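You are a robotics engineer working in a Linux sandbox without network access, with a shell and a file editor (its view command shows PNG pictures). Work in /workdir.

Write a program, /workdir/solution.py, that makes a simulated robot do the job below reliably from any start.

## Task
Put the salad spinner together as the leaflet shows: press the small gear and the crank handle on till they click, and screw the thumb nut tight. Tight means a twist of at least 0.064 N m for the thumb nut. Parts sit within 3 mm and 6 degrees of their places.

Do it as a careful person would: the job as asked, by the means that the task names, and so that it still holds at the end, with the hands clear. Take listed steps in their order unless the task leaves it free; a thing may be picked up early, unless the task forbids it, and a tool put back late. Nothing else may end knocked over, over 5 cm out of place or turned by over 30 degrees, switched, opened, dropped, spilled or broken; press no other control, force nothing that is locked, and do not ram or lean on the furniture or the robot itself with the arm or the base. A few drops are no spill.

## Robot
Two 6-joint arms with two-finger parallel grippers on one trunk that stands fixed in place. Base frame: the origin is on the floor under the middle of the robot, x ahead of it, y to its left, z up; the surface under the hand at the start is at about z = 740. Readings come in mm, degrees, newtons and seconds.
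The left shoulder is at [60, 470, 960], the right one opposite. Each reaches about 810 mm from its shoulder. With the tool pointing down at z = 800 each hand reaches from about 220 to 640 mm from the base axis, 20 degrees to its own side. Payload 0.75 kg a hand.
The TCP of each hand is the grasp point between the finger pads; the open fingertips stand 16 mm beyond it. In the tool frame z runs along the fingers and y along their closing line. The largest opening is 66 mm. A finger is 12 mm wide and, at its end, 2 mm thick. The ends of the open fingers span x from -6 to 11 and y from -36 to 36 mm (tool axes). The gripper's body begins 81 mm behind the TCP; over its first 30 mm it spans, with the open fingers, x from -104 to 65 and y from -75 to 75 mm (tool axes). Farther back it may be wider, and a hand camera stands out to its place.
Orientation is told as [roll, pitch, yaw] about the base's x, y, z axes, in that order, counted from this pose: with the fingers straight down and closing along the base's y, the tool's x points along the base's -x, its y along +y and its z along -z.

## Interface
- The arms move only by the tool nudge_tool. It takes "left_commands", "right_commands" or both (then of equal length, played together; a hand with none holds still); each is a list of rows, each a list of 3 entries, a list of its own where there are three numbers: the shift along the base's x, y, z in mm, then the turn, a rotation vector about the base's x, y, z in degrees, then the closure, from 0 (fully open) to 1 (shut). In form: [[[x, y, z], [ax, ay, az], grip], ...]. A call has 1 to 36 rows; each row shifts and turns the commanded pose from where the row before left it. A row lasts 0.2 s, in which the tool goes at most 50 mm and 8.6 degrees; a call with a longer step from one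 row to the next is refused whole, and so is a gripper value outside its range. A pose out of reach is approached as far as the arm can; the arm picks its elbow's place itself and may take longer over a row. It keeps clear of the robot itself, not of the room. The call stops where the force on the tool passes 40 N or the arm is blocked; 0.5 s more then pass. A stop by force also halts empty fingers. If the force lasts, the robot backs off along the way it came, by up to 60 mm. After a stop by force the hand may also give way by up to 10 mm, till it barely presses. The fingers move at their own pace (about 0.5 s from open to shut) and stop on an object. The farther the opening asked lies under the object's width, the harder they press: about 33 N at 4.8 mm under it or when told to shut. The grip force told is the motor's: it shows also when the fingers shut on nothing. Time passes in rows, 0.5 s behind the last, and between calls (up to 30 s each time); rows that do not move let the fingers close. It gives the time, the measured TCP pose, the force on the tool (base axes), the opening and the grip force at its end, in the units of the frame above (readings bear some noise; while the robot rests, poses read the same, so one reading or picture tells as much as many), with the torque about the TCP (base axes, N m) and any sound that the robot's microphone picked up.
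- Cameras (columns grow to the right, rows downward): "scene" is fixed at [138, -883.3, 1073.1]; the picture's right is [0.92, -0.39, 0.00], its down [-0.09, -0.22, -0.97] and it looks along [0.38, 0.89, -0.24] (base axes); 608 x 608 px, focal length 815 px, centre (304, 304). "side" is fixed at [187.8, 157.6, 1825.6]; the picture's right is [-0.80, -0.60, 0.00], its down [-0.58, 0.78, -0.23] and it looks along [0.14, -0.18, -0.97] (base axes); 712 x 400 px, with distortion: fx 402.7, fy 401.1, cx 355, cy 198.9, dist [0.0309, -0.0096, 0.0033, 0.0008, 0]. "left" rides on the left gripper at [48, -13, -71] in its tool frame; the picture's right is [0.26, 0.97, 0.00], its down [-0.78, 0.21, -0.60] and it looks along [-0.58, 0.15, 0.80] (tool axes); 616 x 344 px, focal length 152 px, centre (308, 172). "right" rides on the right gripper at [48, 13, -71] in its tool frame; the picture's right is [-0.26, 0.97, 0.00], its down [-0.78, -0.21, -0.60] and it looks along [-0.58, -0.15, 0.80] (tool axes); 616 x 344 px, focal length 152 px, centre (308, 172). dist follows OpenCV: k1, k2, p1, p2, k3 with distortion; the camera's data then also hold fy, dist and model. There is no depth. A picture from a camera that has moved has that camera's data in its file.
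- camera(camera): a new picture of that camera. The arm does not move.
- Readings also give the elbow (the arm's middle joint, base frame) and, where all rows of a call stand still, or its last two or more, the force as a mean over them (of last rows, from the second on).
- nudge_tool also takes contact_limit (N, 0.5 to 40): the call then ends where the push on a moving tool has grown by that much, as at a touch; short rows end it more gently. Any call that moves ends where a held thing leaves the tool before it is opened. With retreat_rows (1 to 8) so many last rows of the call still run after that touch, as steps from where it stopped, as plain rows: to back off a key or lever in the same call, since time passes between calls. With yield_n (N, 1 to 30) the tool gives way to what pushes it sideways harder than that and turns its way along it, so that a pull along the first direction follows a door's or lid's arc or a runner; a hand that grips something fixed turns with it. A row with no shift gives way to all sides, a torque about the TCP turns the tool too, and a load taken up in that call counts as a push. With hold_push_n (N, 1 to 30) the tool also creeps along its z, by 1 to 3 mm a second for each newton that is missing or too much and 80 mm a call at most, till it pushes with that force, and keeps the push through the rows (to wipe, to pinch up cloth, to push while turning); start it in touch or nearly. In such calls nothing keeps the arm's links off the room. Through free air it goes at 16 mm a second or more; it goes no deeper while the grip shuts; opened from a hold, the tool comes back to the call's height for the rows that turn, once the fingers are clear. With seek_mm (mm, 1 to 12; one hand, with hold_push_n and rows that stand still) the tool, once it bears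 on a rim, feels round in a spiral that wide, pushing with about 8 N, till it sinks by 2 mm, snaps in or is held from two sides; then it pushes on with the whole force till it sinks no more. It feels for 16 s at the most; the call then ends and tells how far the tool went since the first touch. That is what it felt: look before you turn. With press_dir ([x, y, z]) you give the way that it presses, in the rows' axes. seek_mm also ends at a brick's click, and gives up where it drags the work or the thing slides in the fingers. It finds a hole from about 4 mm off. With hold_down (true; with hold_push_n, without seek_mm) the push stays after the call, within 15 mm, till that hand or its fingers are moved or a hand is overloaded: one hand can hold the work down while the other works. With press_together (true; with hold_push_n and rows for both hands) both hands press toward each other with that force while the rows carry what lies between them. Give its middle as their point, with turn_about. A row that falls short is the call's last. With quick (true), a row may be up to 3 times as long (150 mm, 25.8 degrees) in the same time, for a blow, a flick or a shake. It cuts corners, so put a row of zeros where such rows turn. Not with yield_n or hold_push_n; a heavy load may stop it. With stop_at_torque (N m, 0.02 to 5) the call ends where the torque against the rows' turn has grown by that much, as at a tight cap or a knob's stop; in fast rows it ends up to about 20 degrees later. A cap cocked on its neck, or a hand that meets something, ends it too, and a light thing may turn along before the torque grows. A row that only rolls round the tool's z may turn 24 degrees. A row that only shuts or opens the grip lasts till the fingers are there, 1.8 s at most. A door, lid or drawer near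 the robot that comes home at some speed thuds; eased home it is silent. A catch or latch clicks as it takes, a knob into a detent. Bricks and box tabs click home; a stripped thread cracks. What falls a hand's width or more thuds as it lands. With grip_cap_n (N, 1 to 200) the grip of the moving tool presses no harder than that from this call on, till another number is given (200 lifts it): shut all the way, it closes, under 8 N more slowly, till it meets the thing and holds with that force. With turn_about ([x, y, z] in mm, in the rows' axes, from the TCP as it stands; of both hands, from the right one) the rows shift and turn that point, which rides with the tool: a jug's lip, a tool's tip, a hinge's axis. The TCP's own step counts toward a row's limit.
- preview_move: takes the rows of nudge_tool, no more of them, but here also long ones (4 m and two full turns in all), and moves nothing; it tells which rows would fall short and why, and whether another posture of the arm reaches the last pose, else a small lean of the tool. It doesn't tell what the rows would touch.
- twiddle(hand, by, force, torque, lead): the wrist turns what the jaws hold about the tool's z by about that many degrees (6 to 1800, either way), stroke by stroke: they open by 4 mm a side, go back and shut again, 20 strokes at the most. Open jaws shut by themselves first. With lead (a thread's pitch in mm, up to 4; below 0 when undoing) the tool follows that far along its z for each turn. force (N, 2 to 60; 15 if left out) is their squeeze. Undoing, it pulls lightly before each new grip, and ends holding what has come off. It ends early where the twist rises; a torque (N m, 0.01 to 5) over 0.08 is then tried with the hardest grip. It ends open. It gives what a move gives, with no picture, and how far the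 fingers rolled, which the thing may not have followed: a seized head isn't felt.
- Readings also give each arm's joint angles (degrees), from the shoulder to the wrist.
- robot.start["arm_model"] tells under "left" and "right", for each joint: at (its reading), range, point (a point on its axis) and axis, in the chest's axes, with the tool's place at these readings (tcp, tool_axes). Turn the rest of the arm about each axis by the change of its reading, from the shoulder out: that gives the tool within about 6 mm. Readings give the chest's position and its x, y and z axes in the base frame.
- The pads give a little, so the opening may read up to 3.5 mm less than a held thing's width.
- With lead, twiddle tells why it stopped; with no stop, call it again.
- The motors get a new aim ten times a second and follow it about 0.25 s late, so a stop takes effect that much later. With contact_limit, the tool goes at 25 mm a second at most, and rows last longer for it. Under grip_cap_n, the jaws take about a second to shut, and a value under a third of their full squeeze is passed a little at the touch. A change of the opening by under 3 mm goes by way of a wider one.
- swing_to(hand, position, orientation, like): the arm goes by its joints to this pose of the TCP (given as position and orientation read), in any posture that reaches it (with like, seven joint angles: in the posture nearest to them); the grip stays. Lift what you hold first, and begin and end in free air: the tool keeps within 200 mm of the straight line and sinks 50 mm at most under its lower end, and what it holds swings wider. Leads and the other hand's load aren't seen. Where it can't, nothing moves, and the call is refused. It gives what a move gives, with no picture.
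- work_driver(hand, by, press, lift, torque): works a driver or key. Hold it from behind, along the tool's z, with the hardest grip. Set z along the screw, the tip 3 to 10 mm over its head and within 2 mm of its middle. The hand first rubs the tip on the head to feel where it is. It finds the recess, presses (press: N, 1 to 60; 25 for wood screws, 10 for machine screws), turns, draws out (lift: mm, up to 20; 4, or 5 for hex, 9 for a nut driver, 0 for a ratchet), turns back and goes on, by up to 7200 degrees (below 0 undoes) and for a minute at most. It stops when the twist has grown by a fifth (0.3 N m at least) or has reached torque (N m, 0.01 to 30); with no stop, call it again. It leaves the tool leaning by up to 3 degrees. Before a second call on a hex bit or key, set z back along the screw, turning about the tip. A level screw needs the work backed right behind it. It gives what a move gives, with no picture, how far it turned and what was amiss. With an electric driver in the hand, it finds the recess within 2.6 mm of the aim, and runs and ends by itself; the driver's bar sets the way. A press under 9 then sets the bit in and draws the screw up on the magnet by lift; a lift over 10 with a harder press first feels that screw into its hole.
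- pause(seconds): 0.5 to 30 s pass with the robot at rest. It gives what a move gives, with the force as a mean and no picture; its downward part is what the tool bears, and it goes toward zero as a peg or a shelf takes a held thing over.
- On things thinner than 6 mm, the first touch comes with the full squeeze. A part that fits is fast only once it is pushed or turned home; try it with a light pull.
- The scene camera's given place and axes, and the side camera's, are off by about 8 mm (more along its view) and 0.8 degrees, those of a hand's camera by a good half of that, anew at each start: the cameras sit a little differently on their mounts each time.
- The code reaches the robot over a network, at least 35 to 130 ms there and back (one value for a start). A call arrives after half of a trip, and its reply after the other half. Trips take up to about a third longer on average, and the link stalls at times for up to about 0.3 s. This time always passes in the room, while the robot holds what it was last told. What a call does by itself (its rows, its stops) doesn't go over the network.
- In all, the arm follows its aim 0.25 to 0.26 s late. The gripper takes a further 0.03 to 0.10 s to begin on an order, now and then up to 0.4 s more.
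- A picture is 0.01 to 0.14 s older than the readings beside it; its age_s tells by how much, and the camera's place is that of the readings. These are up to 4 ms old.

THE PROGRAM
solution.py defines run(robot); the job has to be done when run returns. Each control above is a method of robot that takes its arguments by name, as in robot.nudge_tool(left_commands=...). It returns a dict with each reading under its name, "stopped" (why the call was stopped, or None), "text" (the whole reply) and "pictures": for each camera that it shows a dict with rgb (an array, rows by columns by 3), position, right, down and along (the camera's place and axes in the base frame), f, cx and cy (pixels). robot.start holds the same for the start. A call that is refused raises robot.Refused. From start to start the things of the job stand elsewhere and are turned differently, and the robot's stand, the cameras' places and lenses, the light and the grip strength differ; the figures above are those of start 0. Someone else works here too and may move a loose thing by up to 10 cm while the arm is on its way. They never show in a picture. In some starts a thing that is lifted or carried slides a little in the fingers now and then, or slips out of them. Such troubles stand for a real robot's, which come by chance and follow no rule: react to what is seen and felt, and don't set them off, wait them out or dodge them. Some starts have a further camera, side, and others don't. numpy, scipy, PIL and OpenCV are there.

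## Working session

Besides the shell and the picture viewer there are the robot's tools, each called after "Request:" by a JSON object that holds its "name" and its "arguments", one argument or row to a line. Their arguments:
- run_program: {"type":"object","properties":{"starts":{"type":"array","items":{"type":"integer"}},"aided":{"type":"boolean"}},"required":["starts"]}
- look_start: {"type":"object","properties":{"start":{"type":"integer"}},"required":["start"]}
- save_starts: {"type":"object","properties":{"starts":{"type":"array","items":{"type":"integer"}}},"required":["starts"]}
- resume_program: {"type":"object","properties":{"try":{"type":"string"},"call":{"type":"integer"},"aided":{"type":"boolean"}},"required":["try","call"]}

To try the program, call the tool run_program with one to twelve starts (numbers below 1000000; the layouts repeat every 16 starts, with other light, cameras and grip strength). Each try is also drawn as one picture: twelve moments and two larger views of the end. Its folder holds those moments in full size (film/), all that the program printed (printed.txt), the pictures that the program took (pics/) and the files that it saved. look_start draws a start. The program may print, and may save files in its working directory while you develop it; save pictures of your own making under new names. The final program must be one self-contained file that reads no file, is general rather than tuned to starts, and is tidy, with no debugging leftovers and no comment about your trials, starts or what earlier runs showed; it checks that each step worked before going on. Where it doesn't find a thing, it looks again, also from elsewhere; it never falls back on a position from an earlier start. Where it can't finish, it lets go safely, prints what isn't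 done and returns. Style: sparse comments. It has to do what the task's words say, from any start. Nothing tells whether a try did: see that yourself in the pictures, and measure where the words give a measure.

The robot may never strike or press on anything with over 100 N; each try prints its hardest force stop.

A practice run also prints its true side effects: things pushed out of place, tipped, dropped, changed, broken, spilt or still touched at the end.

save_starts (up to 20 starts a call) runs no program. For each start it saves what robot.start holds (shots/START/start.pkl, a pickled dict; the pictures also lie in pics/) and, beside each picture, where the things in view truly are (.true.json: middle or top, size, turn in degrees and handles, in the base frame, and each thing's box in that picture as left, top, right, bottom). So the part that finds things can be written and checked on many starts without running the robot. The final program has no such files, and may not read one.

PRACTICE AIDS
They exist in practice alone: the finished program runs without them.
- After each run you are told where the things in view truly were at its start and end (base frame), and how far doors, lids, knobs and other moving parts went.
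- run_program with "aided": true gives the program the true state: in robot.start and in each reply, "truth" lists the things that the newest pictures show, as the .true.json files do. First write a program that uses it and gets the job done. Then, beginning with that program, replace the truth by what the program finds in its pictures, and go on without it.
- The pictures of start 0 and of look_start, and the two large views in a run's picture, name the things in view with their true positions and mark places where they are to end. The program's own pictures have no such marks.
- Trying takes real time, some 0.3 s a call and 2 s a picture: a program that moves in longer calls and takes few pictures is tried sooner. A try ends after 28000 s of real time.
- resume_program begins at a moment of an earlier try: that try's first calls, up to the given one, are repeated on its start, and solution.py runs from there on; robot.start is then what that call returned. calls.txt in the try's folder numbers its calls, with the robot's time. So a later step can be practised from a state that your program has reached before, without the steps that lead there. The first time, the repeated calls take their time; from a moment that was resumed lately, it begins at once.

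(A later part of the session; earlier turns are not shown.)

```bash
cd /workdir; python3 -c "
import json,glob
for s in range(16):
    T={}
    for f in glob.glob(f'shots/{s}/pics/*.true.json'):
        for t in json.load(open(f))['things']: T[t['name']]=t
    o=[]
    for n in ['spinner bowl','spinner basket','drive disc','spinner lid','crank wheel','small gear','thumb nut','crank handle']:
        t=T.get(n)
        o.append('%s %d,%d,%d/%d'%(n.split()[1],*t['centre'],t['yaw']) if t else n+' -')
    print(s,' '.join(o))
    for n,t in T.items():
        if 'size' not in t and s<5: print(t)
"
```

```text
0 bowl 516,-26,783/6 basket 367,336,776/-89 disc 521,232,766/-89 lid 497,-257,771/-91 wheel 304,-365,762/93 gear 381,18,747/-8 nut 266,21,747/-18 handle 389,-103,755/-173
1 bowl 465,35,783/-90 basket 353,382,776/-89 disc 508,280,766/-89 lid 502,-210,771/-90 wheel 320,-308,762/27 gear 314,-216,751/-148 nut 330,-71,747/-135 handle 391,-416,755/-20
2 bowl 555,84,783/-99 basket 423,420,776/-88 disc 580,321,766/-88 lid 552,-160,771/-90 wheel 388,-316,762/-17 gear 365,28,747/-134 nut 291,-65,747/2 handle 290,-222,755/-103
3 bowl 445,73,783/-105 basket 426,444,776/-98 disc 562,318,766/-98 lid 552,-160,771/-90 wheel 377,-290,762/84 gear 423,-117,751/126 nut 516,-333,751/-117 handle 560,-287,759/79
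4 bowl 420,-29,783/83 basket 429,288,776/-89 disc 584,187,766/-89 lid 552,-310,771/-90 wheel 372,-429,762/149 gear 306,-170,747/-55 nut 422,-301,751/-22 handle 334,-263,759/-91
{'name': 'green napkin', 'centre': [497.0, -686.0, 758.0], 'corners': [[423.0, -662.0, 746.0], [457.0, -791.0, 750.0], [593.0, -681.0, 791.0], [574.0, -604.0, 753.0]], 'top_z': 800.0}
5 bowl 515,-15,783/-90 basket 440,305,776/-93 disc 586,192,766/-93 lid 552,-260,771/-90 wheel 382,-359,762/-7 gear 365,42,747/97 nut 377,-127,747/94 handle 333,-274,759/179
6 bowl 438,41,783/-95 basket 481,384,776/-93 disc 628,271,766/-93 lid 612,-194,772/-179 wheel 548,-439,759/70 gear 413,-134,751/110 nut 471,-276,751/93 handle 489,-140,759/122
7 bowl 519,132,783/-84 basket 428,493,776/-93 disc 574,379,766/-93 lid 553,-98,771/-92 wheel 390,-200,762/84 gear 320,231,747/-152 nut 347,-80,751/165 handle 604,-217,759/73
8 bowl 522,-18,783/-84 basket 433,330,776/-91 disc 585,223,766/-91 lid 540,-242,771/-86 wheel 370,-371,762/-131 gear 370,37,747/30 nut 547,-378,751/-62 handle 477,-376,759/-174
9 bowl 465,35,783/-90 basket 377,353,776/-93 disc 525,240,766/-93 lid 516,-257,771/138 wheel 313,-335,762/134 gear 505,-88,747/-100 nut 286,12,747/60 handle 286,-138,759/164
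10 bowl 533,48,783/-77 basket 426,393,776/-94 disc 571,276,766/-94 lid 552,-210,771/-90 wheel 381,-310,762/57 gear 589,-342,751/129 nut 316,2,747/106 handle 347,-154,759/-48
11 bowl 343,-57,783/-102 basket 352,271,776/-88 disc 509,172,766/-88 lid 501,-305,771/-93 wheel 324,-265,762/-66 gear 552,4,747/43 nut 491,-523,747/169 handle 523,-93,755/-150
12 bowl 576,-24,783/75 basket 411,311,776/-84 disc 575,223,766/-84 lid 572,-279,772/64 wheel 395,-375,762/-90 gear 349,4,747/-31 nut 298,-390,747/70 handle 297,-229,755/-166
13 bowl 514,110,783/91 basket 355,461,776/-89 disc 510,360,766/-89 lid 502,-110,771/-90 wheel 367,-273,762/-96 gear 300,-42,751/-7 nut 538,-237,751/136 handle 286,-175,759/-105
14 bowl 486,50,783/-173 basket 475,373,776/-84 disc 638,285,766/-84 lid 606,-231,771/-85 wheel 445,-325,762/-90 gear 446,-80,747/88 nut 349,-287,747/167 handle 491,-450,755/-14
15 bowl 512,53,783/179 basket 375,384,776/-96 disc 516,264,766/-96 lid 491,-214,771/-87 wheel 332,-299,762/-51 gear 510,-364,751/118 nut 269,54,747/-4 handle 417,-396,759/115
```

```bash
cd /workdir; cat > util.py <<'E'
import pickle,cv2,numpy as np,json,glob
def load(s): return pickle.load(open(f'/workdir/shots/{s}/start.pkl','rb'))
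def truth(s):
    T={}
    for f in glob.glob(f'/workdir/shots/{s}/pics/*.true.json'):
        for t in json.load(open(f))['things']: T[t['name']]=t
    return T
def crop(im,x0,y0,x1,y1,k):
    return cv2.resize(im[y0:y1,x0:x1],None,fx=k,fy=k,interpolation=cv2.INTER_CUBIC)
E
python3 -c "
from util import *
im=load(13)['pictures']['scene']['rgb'][...,::-1]
src=np.float32([[429,124],[600,148],[481,362],[345,281]]);dst=np.float32([[0,0],[1100,0],[1100,1000],[0,1000]])
cv2.imwrite('v/a.png',cv2.warpPerspective(im,cv2.getPerspectiveTransform(src,dst),(1100,1000),flags=cv2.INTER_CUBIC))
"
```

```text
(no output)
```

View /workdir/v/a.png

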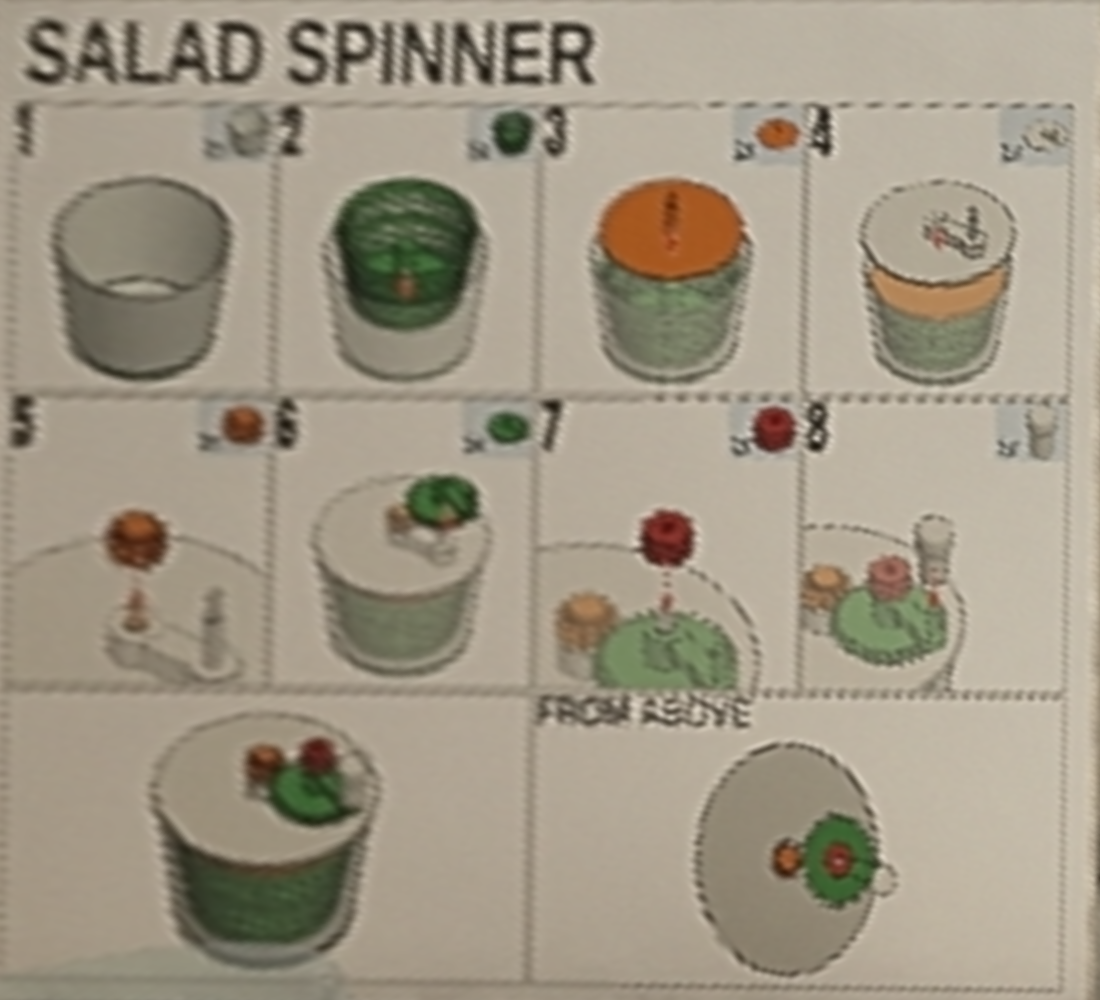

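Request:
{"name": "look_start", "arguments": {
  "start": 13
}}

```text
clock: 0.0
left_position: [318.2, 154.0, 1069.4]
left_orientation: [0.7, 0.5, -0.2]
left_ft_force: [0.3, -0.5, 0.4]
left_torque: [0.0, -0.04, -0.01]
left_gripper_width: 66.0
left_grasp_force: 0.0
left_joint angles: [50.8, 10.2, 0.0, 75.1, 0.0, 95.5, 50.5]
left_elbow: [131.5, 379.0, 1245.0]
right_position: [329.1, -125.3, 1008.0]
right_orientation: [-0.7, 0.6, 0.2]
right_ft_force: [0.0, 1.0, -0.2]
right_torque: [0.0, -0.03, -0.01]
right_gripper_width: 66.2
right_grasp_force: 0.0
right_joint angles: [52.0, 16.3, 0.0, 78.2, 0.1, 86.4, 51.7]
right_elbow: [144.2, -360.1, 1232.7]
chest position: [0.2, -0.0, 960.0]
chest axes: [[1.0, 0.0, 0.0], [0.0, 1.0, 0.0], [0.0, 0.0, 1.0]]
pictures: runs/002_start13/pics/000_scene.png, runs/002_start13/pics/000_right.png, runs/002_start13/pics/000_left.png, runs/002_start13/pics/000_side.png
```

View /workdir/runs/002_start13/pics/000_scene.png

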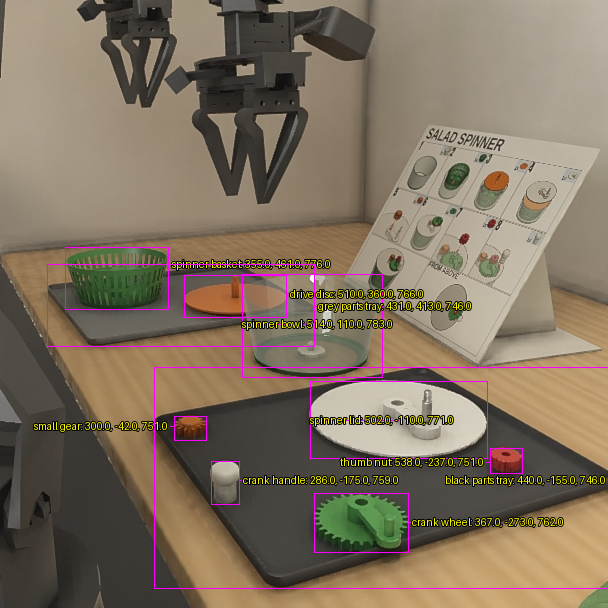

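```bash
cd /workdir; cat > base.py <<'E'
import numpy as np, cv2, pickle
from scipy.spatial.transform import Rotation as Rot
R0=np.diag([-1.,1,-1])
def rot(v): return Rot.from_rotvec(np.radians(np.asarray(v,float))).as_matrix()
def ori(o): return Rot.from_euler('xyz',o,degrees=True).as_matrix()@R0
def rv(R): return np.degrees(Rot.from_matrix(R).as_rotvec())
class X:
    def __init__(s,robot):
        s.r=robot; s.last=robot.start; s.log=[]; s.g={'left':0,'right':0}
    def pose(s,h): return np.array(s.last[h+'_position']),ori(s.last[h+'_orientation'])
    def call(s,name,**k):
        r=getattr(s.r,name)(**k)
        s.log.append((name,k,r))
        if 'left_position' in r: s.last=r
        return r
    def rows(s,h,d,w=(0,0,0),g=None,step=25,n=None,**k):
        if g is not None: s.g[h]=g
        d=np.asarray(d,float);w=np.asarray(w,float)
        n=n or int(max(1,np.ceil(np.linalg.norm(d)/step),np.ceil(np.linalg.norm(w)/7)))
        return s.call('nudge_tool',**{h+'_commands':[[list(d/n),list(w/n),s.g[h]]]*n},**k)
    def goto(s,h,p,R,**k):
        p0,Ra=s.pose(h)
        return s.rows(h,np.asarray(p)-p0,rv(R@Ra.T),**k)
    def show(s,h,tag=''):
        r=s.last
        print(tag,r['clock'],r[h+'_position'],r[h+'_orientation'],'F',r[h+'_ft_force'],'w',r[h+'_gripper_width'],r[h+'_grasp_force'],r['stopped'],list(r.get('pictures',{})))
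    def save(s): pickle.dump(s.log,open('log.pkl','wb'))
E
cat > e1.py <<'E'
def run(robot):
    x=X(robot)
    T={t['name']:np.array(t['centre']) for t in robot.start['truth']}
    print(list(T))
    r=x.rows('right',[0,0,0]); print(r['text']); print(r.keys())
    x.show('right')
    for name,h,z in [('spinner lid','right',830),('crank wheel','right',810),('crank handle','right',800),('small gear','right',785),('thumb nut','right',785),('spinner basket','left',830),('drive disc','left',815)]:
        p=T[name].copy(); p[2]=z+70
        x.goto(h,p,R0); x.show(h,name+str(p))
        p[2]=z
        x.goto(h,p,R0); x.show(h,name+str(p))
        r=x.call('camera',camera=h)
        x.rows(h,[0,0,90]); x.show(h)
    print(r['text']); print(r.keys())
    x.save()
E
cat base.py e1.py > solution.py
```

```text
(no output)
```

Request:
{"name": "run_program", "arguments": {
  "starts": [0],
  "aided": true
}}

```text
start 0: the program ran to its end; ended at 34 s after 29 calls; force stops 0; side effects: none; picture: runs/003_start0/film.png
truly, at the start (base frame, mm): spinner bowl middle [516.0, -26.0, 783.0], turned 6.0 degrees; spinner basket middle [367.0, 336.0, 776.0], turned -89.0 degrees; drive disc middle [521.0, 232.0, 766.0], turned -89.0 degrees; spinner lid middle [497.0, -257.0, 771.0], turned -91.0 degrees; crank wheel middle [304.0, -365.0, 762.0], turned 93.0 degrees; small gear middle [381.0, 18.0, 747.0], turned -8.0 degrees; thumb nut middle [266.0, 21.0, 747.0], turned -18.0 degrees; crank handle middle [389.0, -103.0, 755.0], turned -173.0 degrees; black parts tray middle [434.0, -301.0, 746.0], turned -91.0 degrees; grey parts tray middle [443.0, 286.0, 746.0], turned -89.0 degrees
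truly, at the end (base frame, mm): spinner bowl middle [516.0, -26.0, 783.0], turned 6.0 degrees; spinner basket middle [367.0, 336.0, 776.0], turned -89.0 degrees; drive disc middle [521.0, 232.0, 766.0], turned -89.0 degrees; spinner lid middle [497.0, -257.0, 771.0], turned -91.0 degrees; crank wheel middle [304.0, -365.0, 762.0], turned 93.0 degrees; small gear middle [381.0, 18.0, 747.0], turned -8.0 degrees; thumb nut middle [266.0, 21.0, 747.0], turned -18.0 degrees; crank handle middle [389.0, -103.0, 755.0], turned -173.0 degrees; grey parts tray middle [443.0, 286.0, 746.0], turned -89.0 degrees; spinner leaflet middle [800.0, 90.0, 873.0], turned -91.0 degrees; black parts tray middle [434.0, -301.0, 746.0], turned -91.0 degrees
torque', 'right_gripper_width', 'right_grasp_force', 'right_joint angles', 'right_elbow', "right joints allow a turn about the tool's z of", 'chest position', 'chest axes', 'truth', 'pictures'])
 0.8 [320.3, -149.5, 1022.4] [-0.6, 0.4, 0.3] F [1.6, -0.6, 0.6] w 66.1 0.0 None []
spinner lid[ 497. -257.  900.] 3.4 [492.1, -259.7, 900.8] [0.1, 0.8, -0.1] F [-7.2, -2.4, 0.0] w 66.1 0.2 None []
spinner lid[ 497. -257.  830.] 4.6 [501.5, -256.0, 834.7] [0.5, -0.8, -0.1] F [1.0, 0.2, 1.4] w 66.1 0.0 None []
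 6.0 [497.1, -257.2, 904.9] [-0.4, 1.0, 0.0] F [1.3, 0.2, -4.1] w 66.1 0.1 None []
crank wheel[ 304. -365.  880.] 8.4 [307.9, -361.9, 897.5] [0.5, -1.1, -0.1] F [5.2, 1.8, -1.0] w 66.1 0.2 None []
crank wheel[ 304. -365.  810.] 9.8 [303.9, -365.0, 814.5] [0.6, -1.4, -0.1] F [0.9, 0.6, 3.5] w 66.1 0.1 None []
 11.2 [299.3, -366.8, 895.0] [0.1, -0.2, -0.1] F [0.2, -0.3, -5.0] w 66.1 0.0 None []
crank handle[ 389. -103.  870.] 14.2 [390.8, -104.0, 871.3] [0.0, -0.6, 0.2] F [-5.1, -5.6, -0.6] w 66.1 0.1 None []
crank handle[ 389. -103.  800.] 15.4 [393.1, -101.3, 804.6] [-0.1, -0.4, 0.2] F [0.9, 1.7, 2.2] w 66.1 0.0 None []
 16.8 [389.9, -103.4, 875.7] [-1.5, 1.1, 0.1] F [0.4, 1.0, -3.5] w 66.1 0.0 None []
small gear[381.  18. 855.] 18.4 [383.3, 4.2, 871.1] [0.9, -0.7, 0.1] F [-7.2, -11.0, -1.0] w 66.1 0.0 None []
small gear[381.  18. 785.] 19.8 [381.3, 14.4, 785.4] [-0.3, 0.1, 0.1] F [-4.8, -10.3, 2.3] w 66.1 0.1 None []
 21.0 [380.3, 12.8, 816.4] [-1.6, 1.0, 0.0] F [1.5, 1.6, -4.0] w 66.1 0.1 None []
thumb nut[266.  21. 855.] 21.8 [380.2, 12.9, 817.3] [-1.6, 0.9, 0.0] F [0.4, 0.7, -4.2] w 66.1 0.1 None []
thumb nut[266.  21. 785.] 22.5 [380.2, 13.1, 817.7] [-1.6, 0.9, 0.0] F [0.3, 0.5, -4.2] w 66.1 0.1 None []
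 23.4 [380.3, 13.1, 818.1] [-1.5, 0.9, 0.0] F [1.6, 1.1, -3.2] w 66.1 0.1 None []
spinner basket[367. 336. 900.] 26.1 [364.6, 337.5, 900.4] [-0.2, 0.6, 0.0] F [5.7, -2.2, -1.6] w 65.9 0.0 None []
spinner basket[367. 336. 830.] 27.3 [368.9, 335.5, 839.1] [-0.9, -1.1, 0.1] F [0.7, -0.5, 2.5] w 65.9 0.0 None []
 28.7 [365.7, 336.7, 915.9] [-0.3, 0.3, 0.0] F [0.1, -0.3, -4.1] w 65.9 0.1 None []
drive disc[521. 232. 885.] 30.9 [520.2, 233.2, 890.1] [-0.4, -0.8, 0.1] F [-7.2, 3.8, -1.4] w 65.9 0.1 None []
drive disc[521. 232. 815.] 32.5 [522.7, 229.1, 816.9] [0.3, -0.4, -0.1] F [-4.3, 1.8, 1.2] w 65.9 0.1 None []
 33.9 [521.1, 230.6, 888.9] [1.2, 1.3, -0.2] F [1.6, -0.7, -3.7] w 65.9 0.0 None []
taken
dict_keys(['stopped', 'text', 'taken', 'truth', 'pictures'])
```

```bash
cd /workdir; ls runs/003_start0 runs/003_start0/pics; head -c 1500 runs/003_start0/printed.txt; python3 -c "
import pickle
L=pickle.load(open('runs/003_start0/log.pkl','rb'))
for i in (1,13,16,17): print(i,L[i][2]['text'][:420].replace('\n',' | '),'...',L[i][2]['text'][-300:]); print()
"; cat runs/003_start0/calls.txt | head -5 | cut -c1-200
python3 -c "
import cv2,glob,numpy as np
f=sorted(glob.glob('/workdir/runs/003_start0/pics/*.png'));print(f)"
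```

```text
runs/003_start0:
calls.txt
film
film.png
log.pkl
pics
printed.txt
solution.py

runs/003_start0/pics:
000_left.json
000_left.png
000_right.json
000_right.png
000_scene.json
000_scene.png
000_side.json
000_side.png
004_right.json
004_right.png
009_right.json
009_right.png
014_right.json
014_right.png
019_right.json
019_right.png
024_right.json
024_right.png
028_left.json
028_left.png
033_left.json
033_left.png
['spinner bowl', 'spinner basket', 'drive disc', 'spinner lid', 'crank wheel', 'small gear', 'thumb nut', 'crank handle', 'black parts tray', 'grey parts tray']
clock: 0.8
left_position: [340.8, 90.7, 1020.1]
left_orientation: [0.7, 0.5, -0.3]
left_ft_force: [-2.4, 2.2, -1.1]
left_mean force: [-1.58, 2.11, -1.41]
left_torque: [-0.13, -0.09, 0.03]
left_gripper_width: 65.9
left_grasp_force: 0.0
left_joint angles: [53.5, 23.7, 0.0, 64.6, 0.0, 92.6, 53.2]
left_elbow: [161.9, 328.1, 1209.9]
right_position: [320.3, -149.5, 1022.4]
right_orientation: [-0.6, 0.4, 0.3]
right_ft_force: [1.6, -0.6, 0.6]
right_mean force: [0.24, 0.12, 0.35]
right_torque: [0.01, 0.04, 0.05]
right_gripper_width: 66.1
right_grasp_force: 0.0
right_joint angles: [51.0, 11.1, 0.0, 82.9, 0.0, 86.8, 50.6]
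right_elbow: [131.7, -378.7, 1244.8]
right joints allow a turn about the tool's z of: [120.0, -220.0]
chest position: [-0.0, -0.0, 960.1]
chest axes: [[1.0, 0.0, 0.0], [0.0, 1.0, 0.0], [0.0, 0.0, 1.0]]
dict_keys(['stopped', 'text', 'clock', 'left_position', 'left_orientation', 'left_ft_force', 'left_mean force', 'left_torque', 'left_gripper_width', 'left_grasp_force', 'left_joint angles', 'left_elbow', 'right_position', 'right_orientation', 'right_ft_force', 'right_mean force', 'right_torque', 'right_gripper_width', 'right_grasp_force', 'right_joint angles', 'right_elbow', "right joints allow a turn about the tool's z of", 'chest position', 'chest axes', 'truth', 'pictures'])
 0.8 [320.3, -149.5, 1022.4] [-0.6,1 clock: 3.4 | left_position: [340.8, 90.7, 1020.2] | left_orientation: [0.7, 0.5, -0.3] | left_ft_force: [-1.6, 2.9, -1.9] | left_torque: [-0.13, -0.09, 0.01] | left_gripper_width: 65.9 | left_grasp_force: 0.1 | left_joint angles: [53.5, 23.7, 0.0, 64.6, 0.0, 92.6, 53.2] | left_elbow: [161.9, 328.1, 1209.9] | right_position: [492.1, -259.7, 900.8] | right_orientation: [0.1, 0.8, -0.1] | right_ft_force: [-7.2, -2.4, 0.0] | right_torque: [-0.1 ... er_width: 66.1
right_grasp_force: 0.2
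right_joint angles: [25.8, 29.0, 0.0, 79.0, 0.4, 72.7, 25.7]
right_elbow: [238.3, -383.3, 1191.6]
right joints allow a turn about the tool's z of: [150.0, -200.0]
chest position: [-0.0, -0.0, 960.1]
chest axes: [[1.0, 0.0, 0.0], [0.0, 1.0, 0.0], [0.0, 0.0, 1.0]]

13 clock: 18.4 | left_position: [341.0, 90.7, 1020.4] | left_orientation: [0.7, 0.5, -0.3] | left_ft_force: [0.0, 1.1, -1.0] | left_torque: [-0.09, 0.01, -0.01] | left_gripper_width: 65.9 | left_grasp_force: 0.0 | left_joint angles: [53.5, 23.7, 0.0, 64.5, 0.0, 92.7, 53.2] | left_elbow: [161.9, 328.1, 1209.9] | right_position: [383.3, 4.2, 871.1] | right_orientation: [0.9, -0.7, 0.1] | right_ft_force: [-7.2, -11.0, -1.0] | right_torque: [0.16, ...  hand out of reach, approached as far as the arm can: row 5 (row 5: the arm would meet the other arm; short by 16.0 mm and 0.0 degrees)
right joints allow a turn about the tool's z of: [120.0, -230.0]
chest position: [-0.0, -0.0, 960.1]
chest axes: [[1.0, 0.0, 0.0], [0.0, 1.0, 0.0], [0.0, 0.0, 1.0]]

16 clock: 21.0 | left_position: [341.0, 90.7, 1020.4] | left_orientation: [0.7, 0.5, -0.3] | left_ft_force: [-0.8, 1.9, 0.2] | left_torque: [-0.06, -0.01, 0.02] | left_gripper_width: 65.9 | left_grasp_force: 0.1 | left_joint angles: [53.5, 23.7, 0.0, 64.5, 0.0, 92.7, 53.2] | left_elbow: [161.9, 328.1, 1209.9] | right_position: [380.3, 12.8, 816.4] | right_orientation: [-1.6, 1.0, 0.0] | right_ft_force: [1.5, 1.6, -4.0] | right_torque: [0.14, - ...  hand out of reach, approached as far as the arm can: row 3 (row 3: the arm would meet the other arm; short by 15.0 mm and 0.0 degrees)
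right joints allow a turn about the tool's z of: [110.0, -230.0]
chest position: [-0.0, -0.0, 960.1]
chest axes: [[1.0, 0.0, 0.0], [0.0, 1.0, 0.0], [0.0, 0.0, 1.0]]

17 clock: 21.8 | left_position: [341.0, 90.7, 1020.4] | left_orientation: [0.8, 0.5, -0.3] | left_ft_force: [0.5, 1.0, -1.1] | left_torque: [-0.03, -0.01, -0.01] | left_gripper_width: 65.9 | left_grasp_force: 0.1 | left_joint angles: [53.5, 23.7, 0.0, 64.5, 0.0, 92.7, 53.2] | left_elbow: [161.9, 328.1, 1209.9] | right_position: [380.2, 12.9, 817.3] | right_orientation: [-1.6, 0.9, 0.0] | right_ft_force: [0.4, 0.7, -4.2] | right_torque: [0.12,  ...  hand out of reach, approached as far as the arm can: row 1 (row 1: the arm would meet the other arm; short by 24.0 mm and 0.0 degrees)
right joints allow a turn about the tool's z of: [110.0, -230.0]
chest position: [-0.0, -0.0, 960.1]
chest axes: [[1.0, 0.0, 0.0], [0.0, 1.0, 0.0], [0.0, 0.0, 1.0]]

1 0.8 s nudge_tool
2 3.4 s nudge_tool
3 4.6 s nudge_tool
4 4.6 s camera
5 6.0 s nudge_tool
['/workdir/runs/003_start0/pics/000_left.png', '/workdir/runs/003_start0/pics/000_right.png', '/workdir/runs/003_start0/pics/000_scene.png', '/workdir/runs/003_start0/pics/000_side.png', '/workdir/runs/003_start0/pics/004_right.png', '/workdir/runs/003_start0/pics/009_right.png', '/workdir/runs/003_start0/pics/014_right.png', '/workdir/runs/003_start0/pics/019_right.png', '/workdir/runs/003_start0/pics/024_right.png', '/workdir/runs/003_start0/pics/028_left.png', '/workdir/runs/003_start0/pics/033_left.png']
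```

```bash
cd /workdir; python3 -c "
from util import *
d='runs/003_start0/pics/'
ims=[crop(cv2.imread(d+n+'.png'),158,30,458,280,2.2) for n in ['004_right','009_right','014_right','019_right','028_left','033_left']]
cv2.imwrite('v/a.png',np.vstack([np.hstack(ims[:2]),np.hstack(ims[2:4]),np.hstack(ims[4:])]))
"
```

```text
(no output)
```

View /workdir/v/a.png

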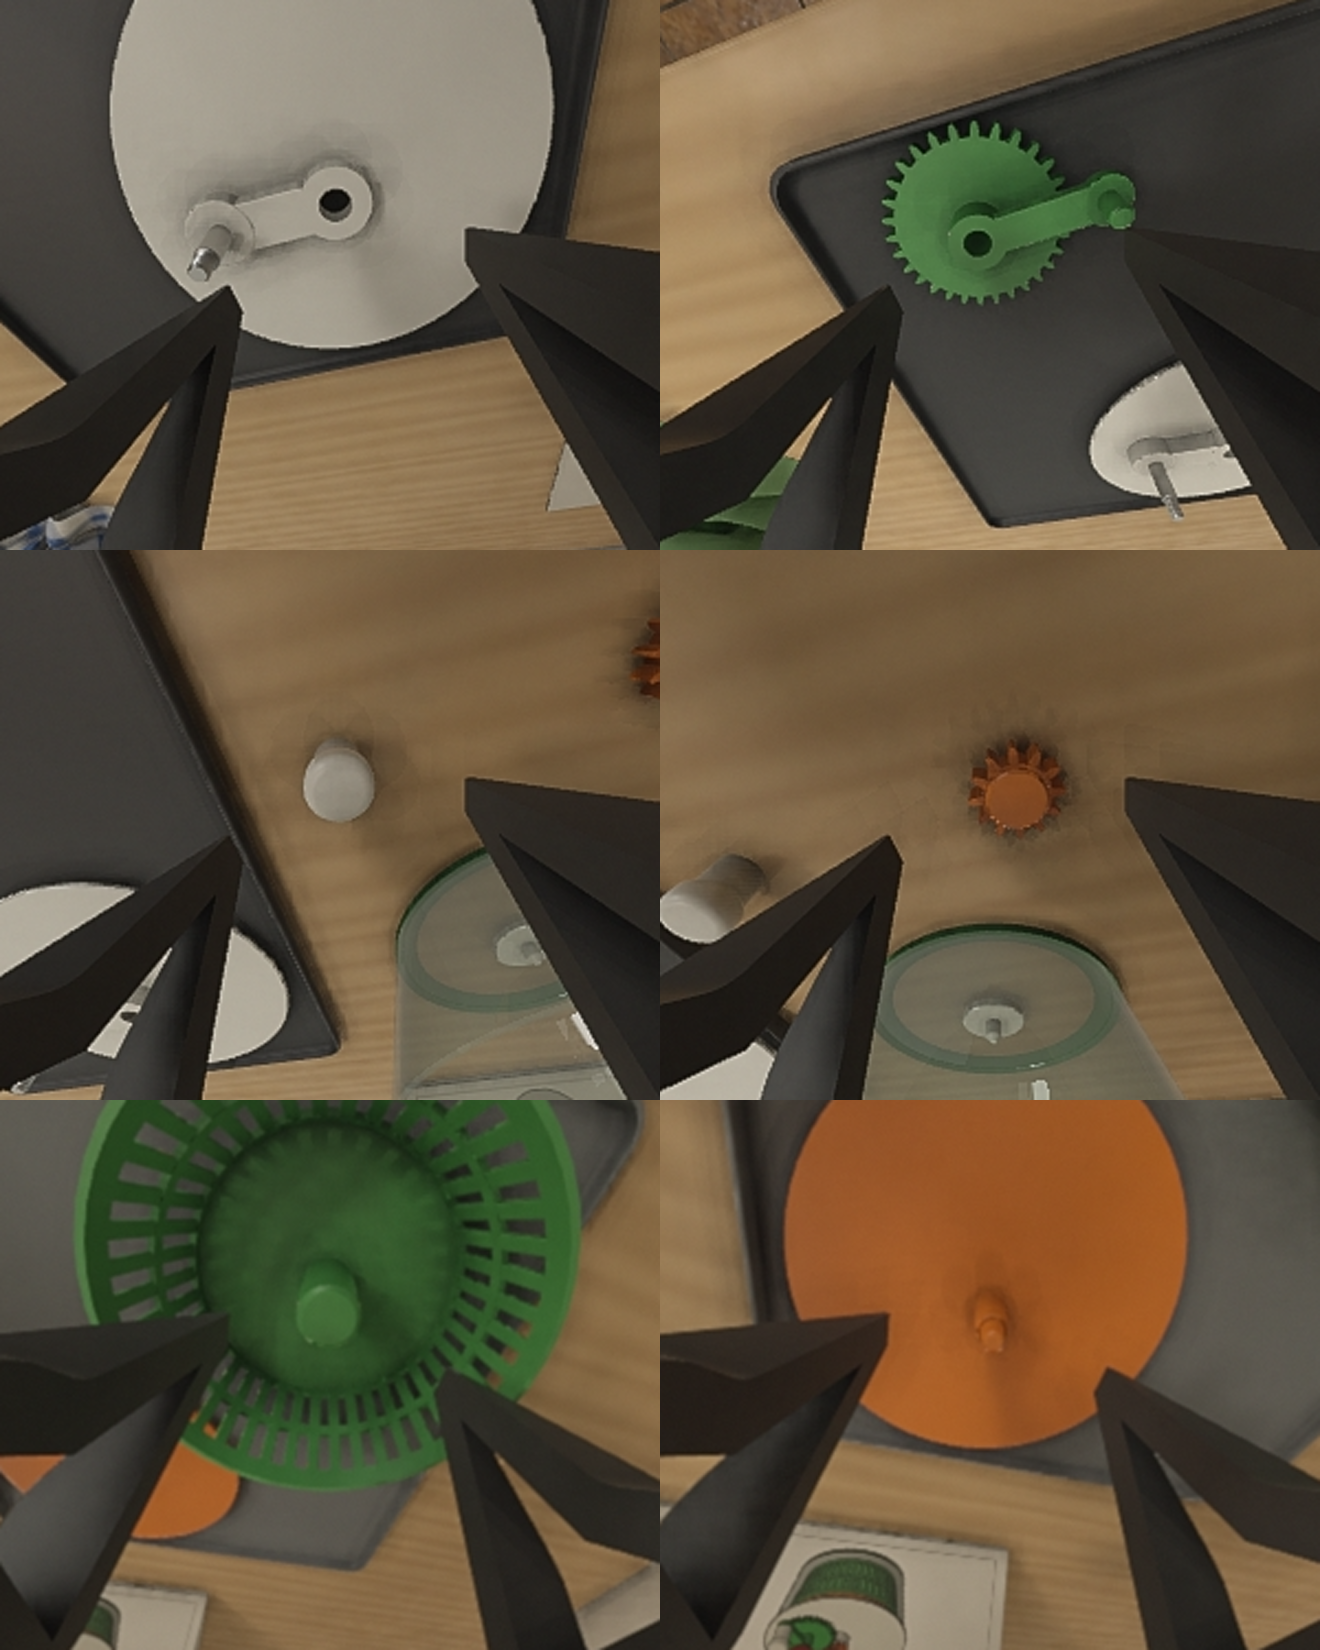

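```bash
cd /workdir; cat > e2.py <<'E'
def run(robot):
    x=X(robot); h='right'
    T={t['name']:np.array(t['centre']) for t in robot.start['truth']}
    x.rows('left',[-50,200,0])
    p=T['spinner lid'].copy(); p[2]=860
    x.goto(h,p,R0); x.show(h)
    x.call('camera',camera=h)
    for ax in range(3):
        for sg in (1,-1,-1,1):
            for i in range(5):
                d=np.zeros(3); d[ax]=2*sg
                x.rows(h,d)
            x.call('camera',camera=h)
    for ax in range(3):
        for sg in (1,-1,-1,1):
            for i in range(3):
                d=np.zeros(3); d[ax]=1*sg
                x.rows(h,[0,0,0],d)
            x.call('camera',camera=h)
    for i in range(3): x.call('pause',seconds=3)
    for i in range(8):
        x.rows(h,[0,0,0],[0,0,15]); x.call('camera',camera=h)
    x.rows(h,[0,0,0],[0,0,-120])
    for i in range(4):
        x.rows(h,[0,0,0],[0,0,-30]); x.call('camera',camera=h)
    x.rows(h,[0,0,0],[0,0,120])
    for i in range(3):
        x.rows(h,[0,0,0],[0,-10,0]); x.call('camera',camera=h)
    x.rows(h,[0,0,0],[0,30,0])
    for g in (.25,.5,.75,1):
        x.rows(h,[0,0,0],g=g); x.call('camera',camera=h)
    x.save()
E
cat base.py e2.py > solution.py
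```

```text
(no output)
```

Request:
{"name": "run_program", "arguments": {
  "starts": [0],
  "aided": true
}}

```text
start 0: the program ran to its end; ended at 126 s after 167 calls; force stops 0; side effects: none; picture: runs/004_start0/film.png
truly, at the start (base frame, mm): spinner bowl middle [516.0, -26.0, 783.0], turned 6.0 degrees; spinner basket middle [367.0, 336.0, 776.0], turned -89.0 degrees; drive disc middle [521.0, 232.0, 766.0], turned -89.0 degrees; spinner lid middle [497.0, -257.0, 771.0], turned -91.0 degrees; crank wheel middle [304.0, -365.0, 762.0], turned 93.0 degrees; small gear middle [381.0, 18.0, 747.0], turned -8.0 degrees; thumb nut middle [266.0, 21.0, 747.0], turned -18.0 degrees; crank handle middle [389.0, -103.0, 755.0], turned -173.0 degrees; black parts tray middle [434.0, -301.0, 746.0], turned -91.0 degrees; grey parts tray middle [443.0, 286.0, 746.0], turned -89.0 degrees
truly, at the end (base frame, mm): spinner bowl middle [516.0, -26.0, 783.0], turned 6.0 degrees; spinner basket middle [367.0, 336.0, 776.0], turned -89.0 degrees; drive disc middle [521.0, 232.0, 766.0], turned -89.0 degrees; spinner lid middle [497.0, -257.0, 771.0], turned -91.0 degrees; crank wheel middle [304.0, -365.0, 762.0], turned 93.0 degrees; small gear middle [381.0, 18.0, 747.0], turned -8.0 degrees; thumb nut middle [266.0, 21.0, 747.0], turned -18.0 degrees; crank handle middle [389.0, -103.0, 755.0], turned -173.0 degrees; black parts tray middle [434.0, -301.0, 746.0], turned -91.0 degrees; grey parts tray middle [443.0, 286.0, 746.0], turned -89.0 degrees; green napkin middle [447.0, -636.0, 758.0]
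 5.3 [491.7, -259.1, 860.5] [0.1, 0.7, -0.1] F [-4.9, -2.7, 1.3] w 66.1 0.1 None []
```

```bash
cd /workdir; cat > kin.py <<'E'
from base import *
from scipy.optimize import least_squares
def Rx(a): c,s=np.cos(a),np.sin(a); return np.array([[1,0,0],[0,c,-s],[0,s,c]])
def Ry(a): c,s=np.cos(a),np.sin(a); return np.array([[c,0,s],[0,1,0],[-s,0,c]])
def Rz(a): c,s=np.cos(a),np.sin(a); return np.array([[c,-s,0],[s,c,0],[0,0,1]])
def fk(h,q,P=(60,470,960,60,300,300,200)):
    sg=-1 if h=='left' else 1
    q=np.radians(q)
    R=Rz(sg*q[0])@Ry(q[1]); p=np.array([P[0],-sg*P[1],P[2]])+R@[P[3],0,P[4]]; el=p
    R=R@Ry(q[2]-np.pi/2); p=p+R@[P[5],0,0]
    R=R@Rx(sg*q[3])@Ry(q[4])@Rx(sg*q[5]); p=p+R@[P[6],0,0]
    return p,R@np.array([[0,0,1],[0,1,0],[-1,0,0.]]),el
def qs(r,h): return np.delete(np.array(r[h+'_joint angles']),2)
if __name__=='__main__':
    L=pickle.load(open('runs/003_start0/log.pkl','rb'))+pickle.load(open('runs/004_start0/log.pkl','rb'))
    L=[r for n,k,r in L if 'left_position' in r]
    for h in ('left','right'):
        r=L[5];p,R,e=fk(h,qs(r,h)); print(p,r[h+'_position'],rv(R@ori(r[h+'_orientation']).T),e,r[h+'_elbow'])
        f=lambda P: np.concatenate([np.r_[fk(h,qs(r,h),P)[0]-r[h+'_position'],fk(h,qs(r,h),P)[2]-r[h+'_elbow']] for r in L])
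        s=least_squares(f,(60,470,960,60,300,300,200)); print(s.x.round(2),np.std(s.fun),np.abs(s.fun).max())
        print(np.abs([rv(fk(h,qs(r,h))[1]@ori(r[h+'_orientation']).T) for r in L]).max(0))
E
python3 kin.py
```

```text
[ 340.89589675   90.3909824  1020.02981263] [340.9, 90.7, 1020.4] [0.02088198 0.03899883 0.00320306] [ 164.40572752  328.90375718 1210.5819114 ] [161.9, 328.1, 1209.9]
[ 60.26 470.57 958.66  59.44 300.05 300.21 198.46] 1.0644947662954556 4.47253718881916
[0.10126933 0.14899064 0.14474334]
[ 304.22699785 -364.81923761  814.02334379] [303.9, -365.0, 814.5] [-0.00411999  0.02340036 -0.00725916] [ 135.1383995  -437.64029279 1254.80005134] [134.8, -440.4, 1256.9]
[ 60.12 470.08 959.57  59.45 300.57 299.75 199.9 ] 1.07529526783287 4.693885972564686
[0.10530387 0.16800788 0.17509442]
```

```bash
cd /workdir; cat >> kin.py <<'E'
def ik(h,p,R):
    sg=-1 if h=='left' else 1
    w=p-200*R[:,2]-[60,-sg*470,960]
    a=np.arctan2(w[1],w[0]); r=np.hypot(w[0],w[1]); d=np.hypot(r,w[2]); l1=np.hypot(60,300)
    A=np.arccos(np.clip((l1*l1+d*d-9e4)/(2*l1*d),-1,1)); B=np.arccos(np.clip((l1*l1+9e4-d*d)/(2*l1*300),-1,1))
    e1=np.arctan2(w[2],r)+A; b=np.arctan2(60,300)
    q1=np.pi/2-e1-b; e2=e1-(np.pi-B); q2=-e2-q1+np.pi/2
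    M=(Rz(a)@Ry(q1+q2-np.pi/2)).T@R@np.array([[0,0,1],[0,1,0],[-1,0,0.]]).T
    u=Rot.from_matrix(M).as_euler('XYX')
    return np.degrees([sg*a,q1,q2,sg*u[0],u[1],sg*u[2]])
E
sed -i '/^if __name__/,/print(np.abs(\[rv/d' kin.py
python3 - <<'E'
from kin import *
np.set_printoptions(precision=2,suppress=True,linewidth=200)
from util import load
st=load(0)
L=pickle.load(open('runs/004_start0/log.pkl','rb'))
h='right'; p=np.array(st[h+'_position']);R=ori(st[h+'_orientation'])
for i,(n,k,r) in enumerate(L[:125]):
    if n!='nudge_tool' or h+'_commands' not in k: continue
    for d,w,g in k[h+'_commands']: p=p+d; R=rot(w)@R
    qc=ik(h,p,R); pm=np.array(r[h+'_position']); qm=ik(h,pm,ori(r[h+'_orientation']))
    if i<75 or i%3==0: print(i,p-[497,-257,860],pm-[497,-257,860],qm-qc)
E
```

```text
1 [-0.2  0.2  0. ] [-5.3 -2.1  0.5] [-0.09 -0.71  1.16  0.29  0.09 -0.1 ]
3 [1.8 0.2 0. ] [-2.8 -0.9  0.6] [-0.01 -0.92  1.5   0.34 -0.62 -0.15]
4 [3.8 0.2 0. ] [-0.6 -0.5  0.9] [ 0.   -0.96  1.52  0.39 -0.73 -0.16]
5 [5.8 0.2 0. ] [ 1.9 -0.4 -0.1] [-0.01 -0.8   1.44  0.39 -0.81 -0.17]
6 [7.8 0.2 0. ] [ 3.3 -0.7 -0.3] [-0.02 -0.91  1.68  0.39 -0.95 -0.17]
7 [9.8 0.2 0. ] [ 5.8 -0.3  0.7] [ 0.   -0.88  1.43  0.39 -0.72 -0.15]
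9 [7.8 0.2 0. ] [ 5.9 -0.3  0.7] [-0.1  -0.53  0.79  0.39 -0.44 -0.26]
10 [5.8 0.2 0. ] [ 4.8 -0.8 -0.8] [-0.2  -0.15  0.43  0.39 -0.23 -0.35]
11 [3.8 0.2 0. ] [ 2.6 -1.7 -3.8] [-0.28  0.13  0.56  0.39 -0.41 -0.44]
12 [1.8 0.2 0. ] [-0.6 -3.2 -7.8] [-0.38  0.44  0.86  0.38 -0.57 -0.54]
13 [-0.2  0.2  0. ] [-3.  -2.9 -9.8] [-0.33  0.85  0.56  0.37 -0.23 -0.48]
15 [-2.2  0.2  0. ] [-4.9 -2.6 -9.7] [-0.3   0.88  0.48  0.37 -0.19 -0.46]
16 [-4.2  0.2  0. ] [-6.3 -3.1 -9.7] [-0.39  0.94  0.38  0.38 -0.15 -0.55]
17 [-6.2  0.2  0. ] [-8.7 -3.2 -9.6] [-0.38  0.87  0.5   0.38 -0.2  -0.54]
18 [-8.2  0.2  0. ] [-10.9  -3.4  -9.5] [-0.39  0.82  0.58  0.38 -0.23 -0.56]
19 [-10.2   0.2   0. ] [-12.8  -3.4  -8.7] [-0.42  0.68  0.65  0.44 -0.3  -0.61]
21 [-8.2  0.2  0. ] [-12.8  -3.3  -8.6] [-0.3   0.36  1.19  0.44 -0.52 -0.49]
22 [-6.2  0.2  0. ] [-11.8  -2.8  -7.7] [-0.19  0.02  1.59  0.44 -0.81 -0.38]
23 [-4.2  0.2  0. ] [-9.4 -1.7 -4.8] [-0.08 -0.28  1.5   0.39 -0.73 -0.24]
24 [-2.2  0.2  0. ] [-7.1 -0.5 -1.9] [ 0.03 -0.66  1.57  0.39 -0.86 -0.13]
25 [-0.2  0.2  0. ] [-3.8 -0.4  0. ] [-0.03 -0.74  1.32  0.4  -0.75 -0.19]
27 [-0.2  2.2  0. ] [-2.8 -0.1  0.4] [-0.26 -0.75  1.25  0.4  -0.67 -0.42]
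28 [-0.2  4.2  0. ] [-1.9  1.1  0.4] [-0.39 -0.67  1.11  0.39 -0.61 -0.55]
29 [-0.2  6.2  0. ] [-2.1  2.8  0.7] [-0.41 -0.76  1.2   0.39 -0.61 -0.57]
30 [-0.2  8.2  0. ] [-2.1  5.2 -0.1] [-0.36 -0.66  1.2   0.39 -0.71 -0.52]
31 [-0.2 10.2  0. ] [-2.3  7.1  0.1] [-0.36 -0.73  1.27  0.39 -0.72 -0.52]
33 [-0.2  8.2  0. ] [-2.4  7.4  0.1] [-0.11 -0.55  0.96  0.39 -0.59 -0.17]
34 [-0.2  6.2  0. ] [-2.3  7.2  0. ] [ 0.07 -0.38  0.67  0.39 -0.47  0.01]
35 [-0.2  4.2  0. ] [-1.4  4.7 -0.6] [-0.05 -0.16  0.42  0.44 -0.34 -0.23]
36 [-0.2  2.2  0. ] [-2.1  2.5 -2.2] [-0.03 -0.02  0.5   0.44 -0.34 -0.21]
37 [-0.2  0.2  0. ] [-1.4  1.  -2.4] [-0.02  0.15  0.24  0.44 -0.25 -0.2 ]
39 [-0.2 -1.8  0. ] [-2.8 -1.8 -4.9] [-0.01  0.29  0.51  0.38 -0.31 -0.17]
40 [-0.2 -3.8  0. ] [-3.3 -4.1 -6.5] [-0.02  0.46  0.55  0.38 -0.29 -0.17]
41 [-0.2 -5.8  0. ] [-3.6 -5.7 -7.3] [ 0.02  0.57  0.53  0.42 -0.29 -0.05]
42 [-0.2 -7.8  0. ] [-3.9 -7.8 -8.4] [ 0.01  0.67  0.59  0.47 -0.35 -0.09]
43 [-0.2 -9.8  0. ] [ -3.9 -10.1  -9. ] [-0.    0.78  0.52  0.41 -0.26 -0.08]
45 [-0.2 -7.8  0. ] [ -4.  -10.2  -8.9] [-0.22  0.6   0.83  0.41 -0.38 -0.3 ]
46 [-0.2 -5.8  0. ] [ -4.  -10.1  -8.8] [-0.43  0.44  1.08  0.41 -0.48 -0.5 ]
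47 [-0.2 -3.8  0. ] [-4.7 -8.2 -8.9] [-0.4   0.32  1.31  0.41 -0.59 -0.58]
48 [-0.2 -1.8  0. ] [-4.1 -6.5 -7.7] [-0.46  0.15  1.36  0.42 -0.69 -0.64]
49 [-0.2  0.2  0. ] [-4.3 -3.6 -6.2] [-0.37 -0.03  1.36  0.48 -0.65 -0.57]
51 [-0.2  0.2  2. ] [-4.5 -3.5 -5.8] [-0.33  0.16  1.36  0.43 -0.7  -0.51]
52 [-0.2  0.2  4. ] [-5.1 -3.7 -5.3] [-0.32  0.3   1.42  0.42 -0.68 -0.5 ]
53 [-0.2  0.2  6. ] [-4.1 -3.4 -3.3] [-0.36  0.39  1.25  0.47 -0.74 -0.55]
54 [-0.2  0.2  8. ] [-4.7 -3.6 -3.2] [-0.35  0.57  1.34  0.47 -0.78 -0.54]
55 [-0.2  0.2 10. ] [-5.2 -4.  -2.5] [-0.37  0.69  1.39  0.46 -0.73 -0.56]
57 [-0.2  0.2  8. ] [-5.1 -3.9 -2.2] [-0.36  0.54  1.18  0.46 -0.37 -0.55]
58 [-0.2  0.2  6. ] [-4.8 -3.7 -2.1] [-0.37  0.36  1.07  0.51 -0.21 -0.58]
59 [-0.2  0.2  4. ] [-3.6 -2.8 -1.6] [-0.31  0.17  0.87  0.42 -0.23 -0.48]
60 [-0.2  0.2  2. ] [-2.6 -2.4 -1.9] [-0.33  0.    0.81  0.48 -0.36 -0.53]
61 [-0.2  0.2  0. ] [-1.4 -2.  -1.6] [-0.36 -0.09  0.5   0.48 -0.18 -0.55]
63 [-0.2  0.2 -2. ] [-0.9 -1.7 -2. ] [-0.35 -0.26  0.46  0.49 -0.19 -0.55]
64 [-0.2  0.2 -4. ] [-0.3 -1.1 -2. ] [-0.32 -0.42  0.33  0.49 -0.12 -0.52]
65 [-0.2  0.2 -6. ] [-0.3 -1.3 -3.1] [-0.3  -0.62  0.5   0.4  -0.27 -0.47]
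66 [-0.2  0.2 -8. ] [-0.4 -1.3 -4.8] [-0.32 -0.75  0.66  0.46 -0.44 -0.51]
67 [ -0.2   0.2 -10. ] [-0.6 -1.5 -5.7] [-0.33 -0.89  0.68  0.46 -0.32 -0.52]
69 [-0.2  0.2 -8. ] [-0.7 -1.5 -5.9] [-0.32 -0.72  0.85  0.46 -0.65 -0.52]
70 [-0.2  0.2 -6. ] [-1.5 -1.9 -6. ] [-0.32 -0.57  1.01  0.45 -0.75 -0.52]
71 [-0.2  0.2 -4. ] [-2.1 -2.2 -6.1] [-0.34 -0.32  1.01  0.49 -0.68 -0.55]
72 [-0.2  0.2 -2. ] [-3.1 -2.6 -6.1] [-0.33 -0.21  1.23  0.49 -0.79 -0.54]
73 [-0.2  0.2  0. ] [-4.2 -2.9 -6. ] [-0.29 -0.03  1.32  0.43 -0.7  -0.47]
75 [-0.2  0.2  0. ] [-3.8 -1.2 -6. ] [ 0.04  0.22  0.87 -0.01 -0.42  0.04]
81 [-0.2  0.2  0. ] [-4.7 -2.9 -5.5] [-0.37 -0.09  1.33  0.72 -0.55 -0.67]
84 [-0.2  0.2  0. ] [-4.3 -2.5 -2.6] [-0.29 -0.71  1.79  0.57 -1.14 -0.39]
87 [-0.2  0.2  0. ] [-2.9 -1.1 -0.7] [ 0.   -0.49  1.01 -0.   -0.52  0.22]
93 [-0.2  0.2  0. ] [-3.6 -0.7  0.9] [-0.02 -0.86  1.35  0.25 -0.7  -0.12]
96 [-0.2  0.2  0. ] [-2.1 -1.6 -5.9] [-0.4   0.44  0.47  0.8  -0.26 -0.72]
99 [-0.2  0.2  0. ] [ -2.6  -2.6 -10.1] [-0.35  1.07  0.21  0.48  0.06 -0.45]
105 [-0.2  0.2  0. ] [-4.3 -0.3 -0.8] [ 0.09 -0.7   1.4   0.2  -0.79  0.1 ]
108 [-0.2  0.2  0. ] [-4.4  0.2 -0.7] [ 0.01 -0.7   1.38  0.55 -0.79 -0.31]
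111 [-0.2  0.2  0. ] [-3.8 -0.9 -0.1] [-0.02 -0.66  1.19  0.25 -0.52 -0.22]
117 [-0.2  0.2  0. ] [-3.3 -1.3 -0.2] [-0.06 -0.58  1.07  0.15 -0.45 -0.32]
120 [-0.2  0.2  0. ] [-3.6 -0.4 -0.2] [-0.07 -0.59  1.08  0.49 -0.5  -0.07]
```

```bash
cd /workdir; python3 - <<'E'
from util import *
L=pickle.load(open('runs/004_start0/log.pkl','rb'))
P=[(i,r['pictures']['right']) for i,(n,k,r) in enumerate(L) if n=='camera']
print([L[i-1][2]['right_gripper_width'] for i,p in P[-5:]],[L[i-1][2]['right_grasp_force'] for i,p in P[-5:]])
ims=[crop(P[j][1]['rgb'][...,::-1],0,0,616,344,1.1) for j in (0,-4,-3,-2,-1,-5)]
im=np.vstack([np.hstack(ims[:2]),np.hstack(ims[2:4]),np.hstack(ims[4:])])
cv2.imwrite('v/a.png',(255*(im/255)**.7).astype(np.uint8))
E
```

```text
[66.1, 49.8, 33.1, 16.9, 0.0] [0.0, 0.0, 0.0, 0.1, 25.9]
```

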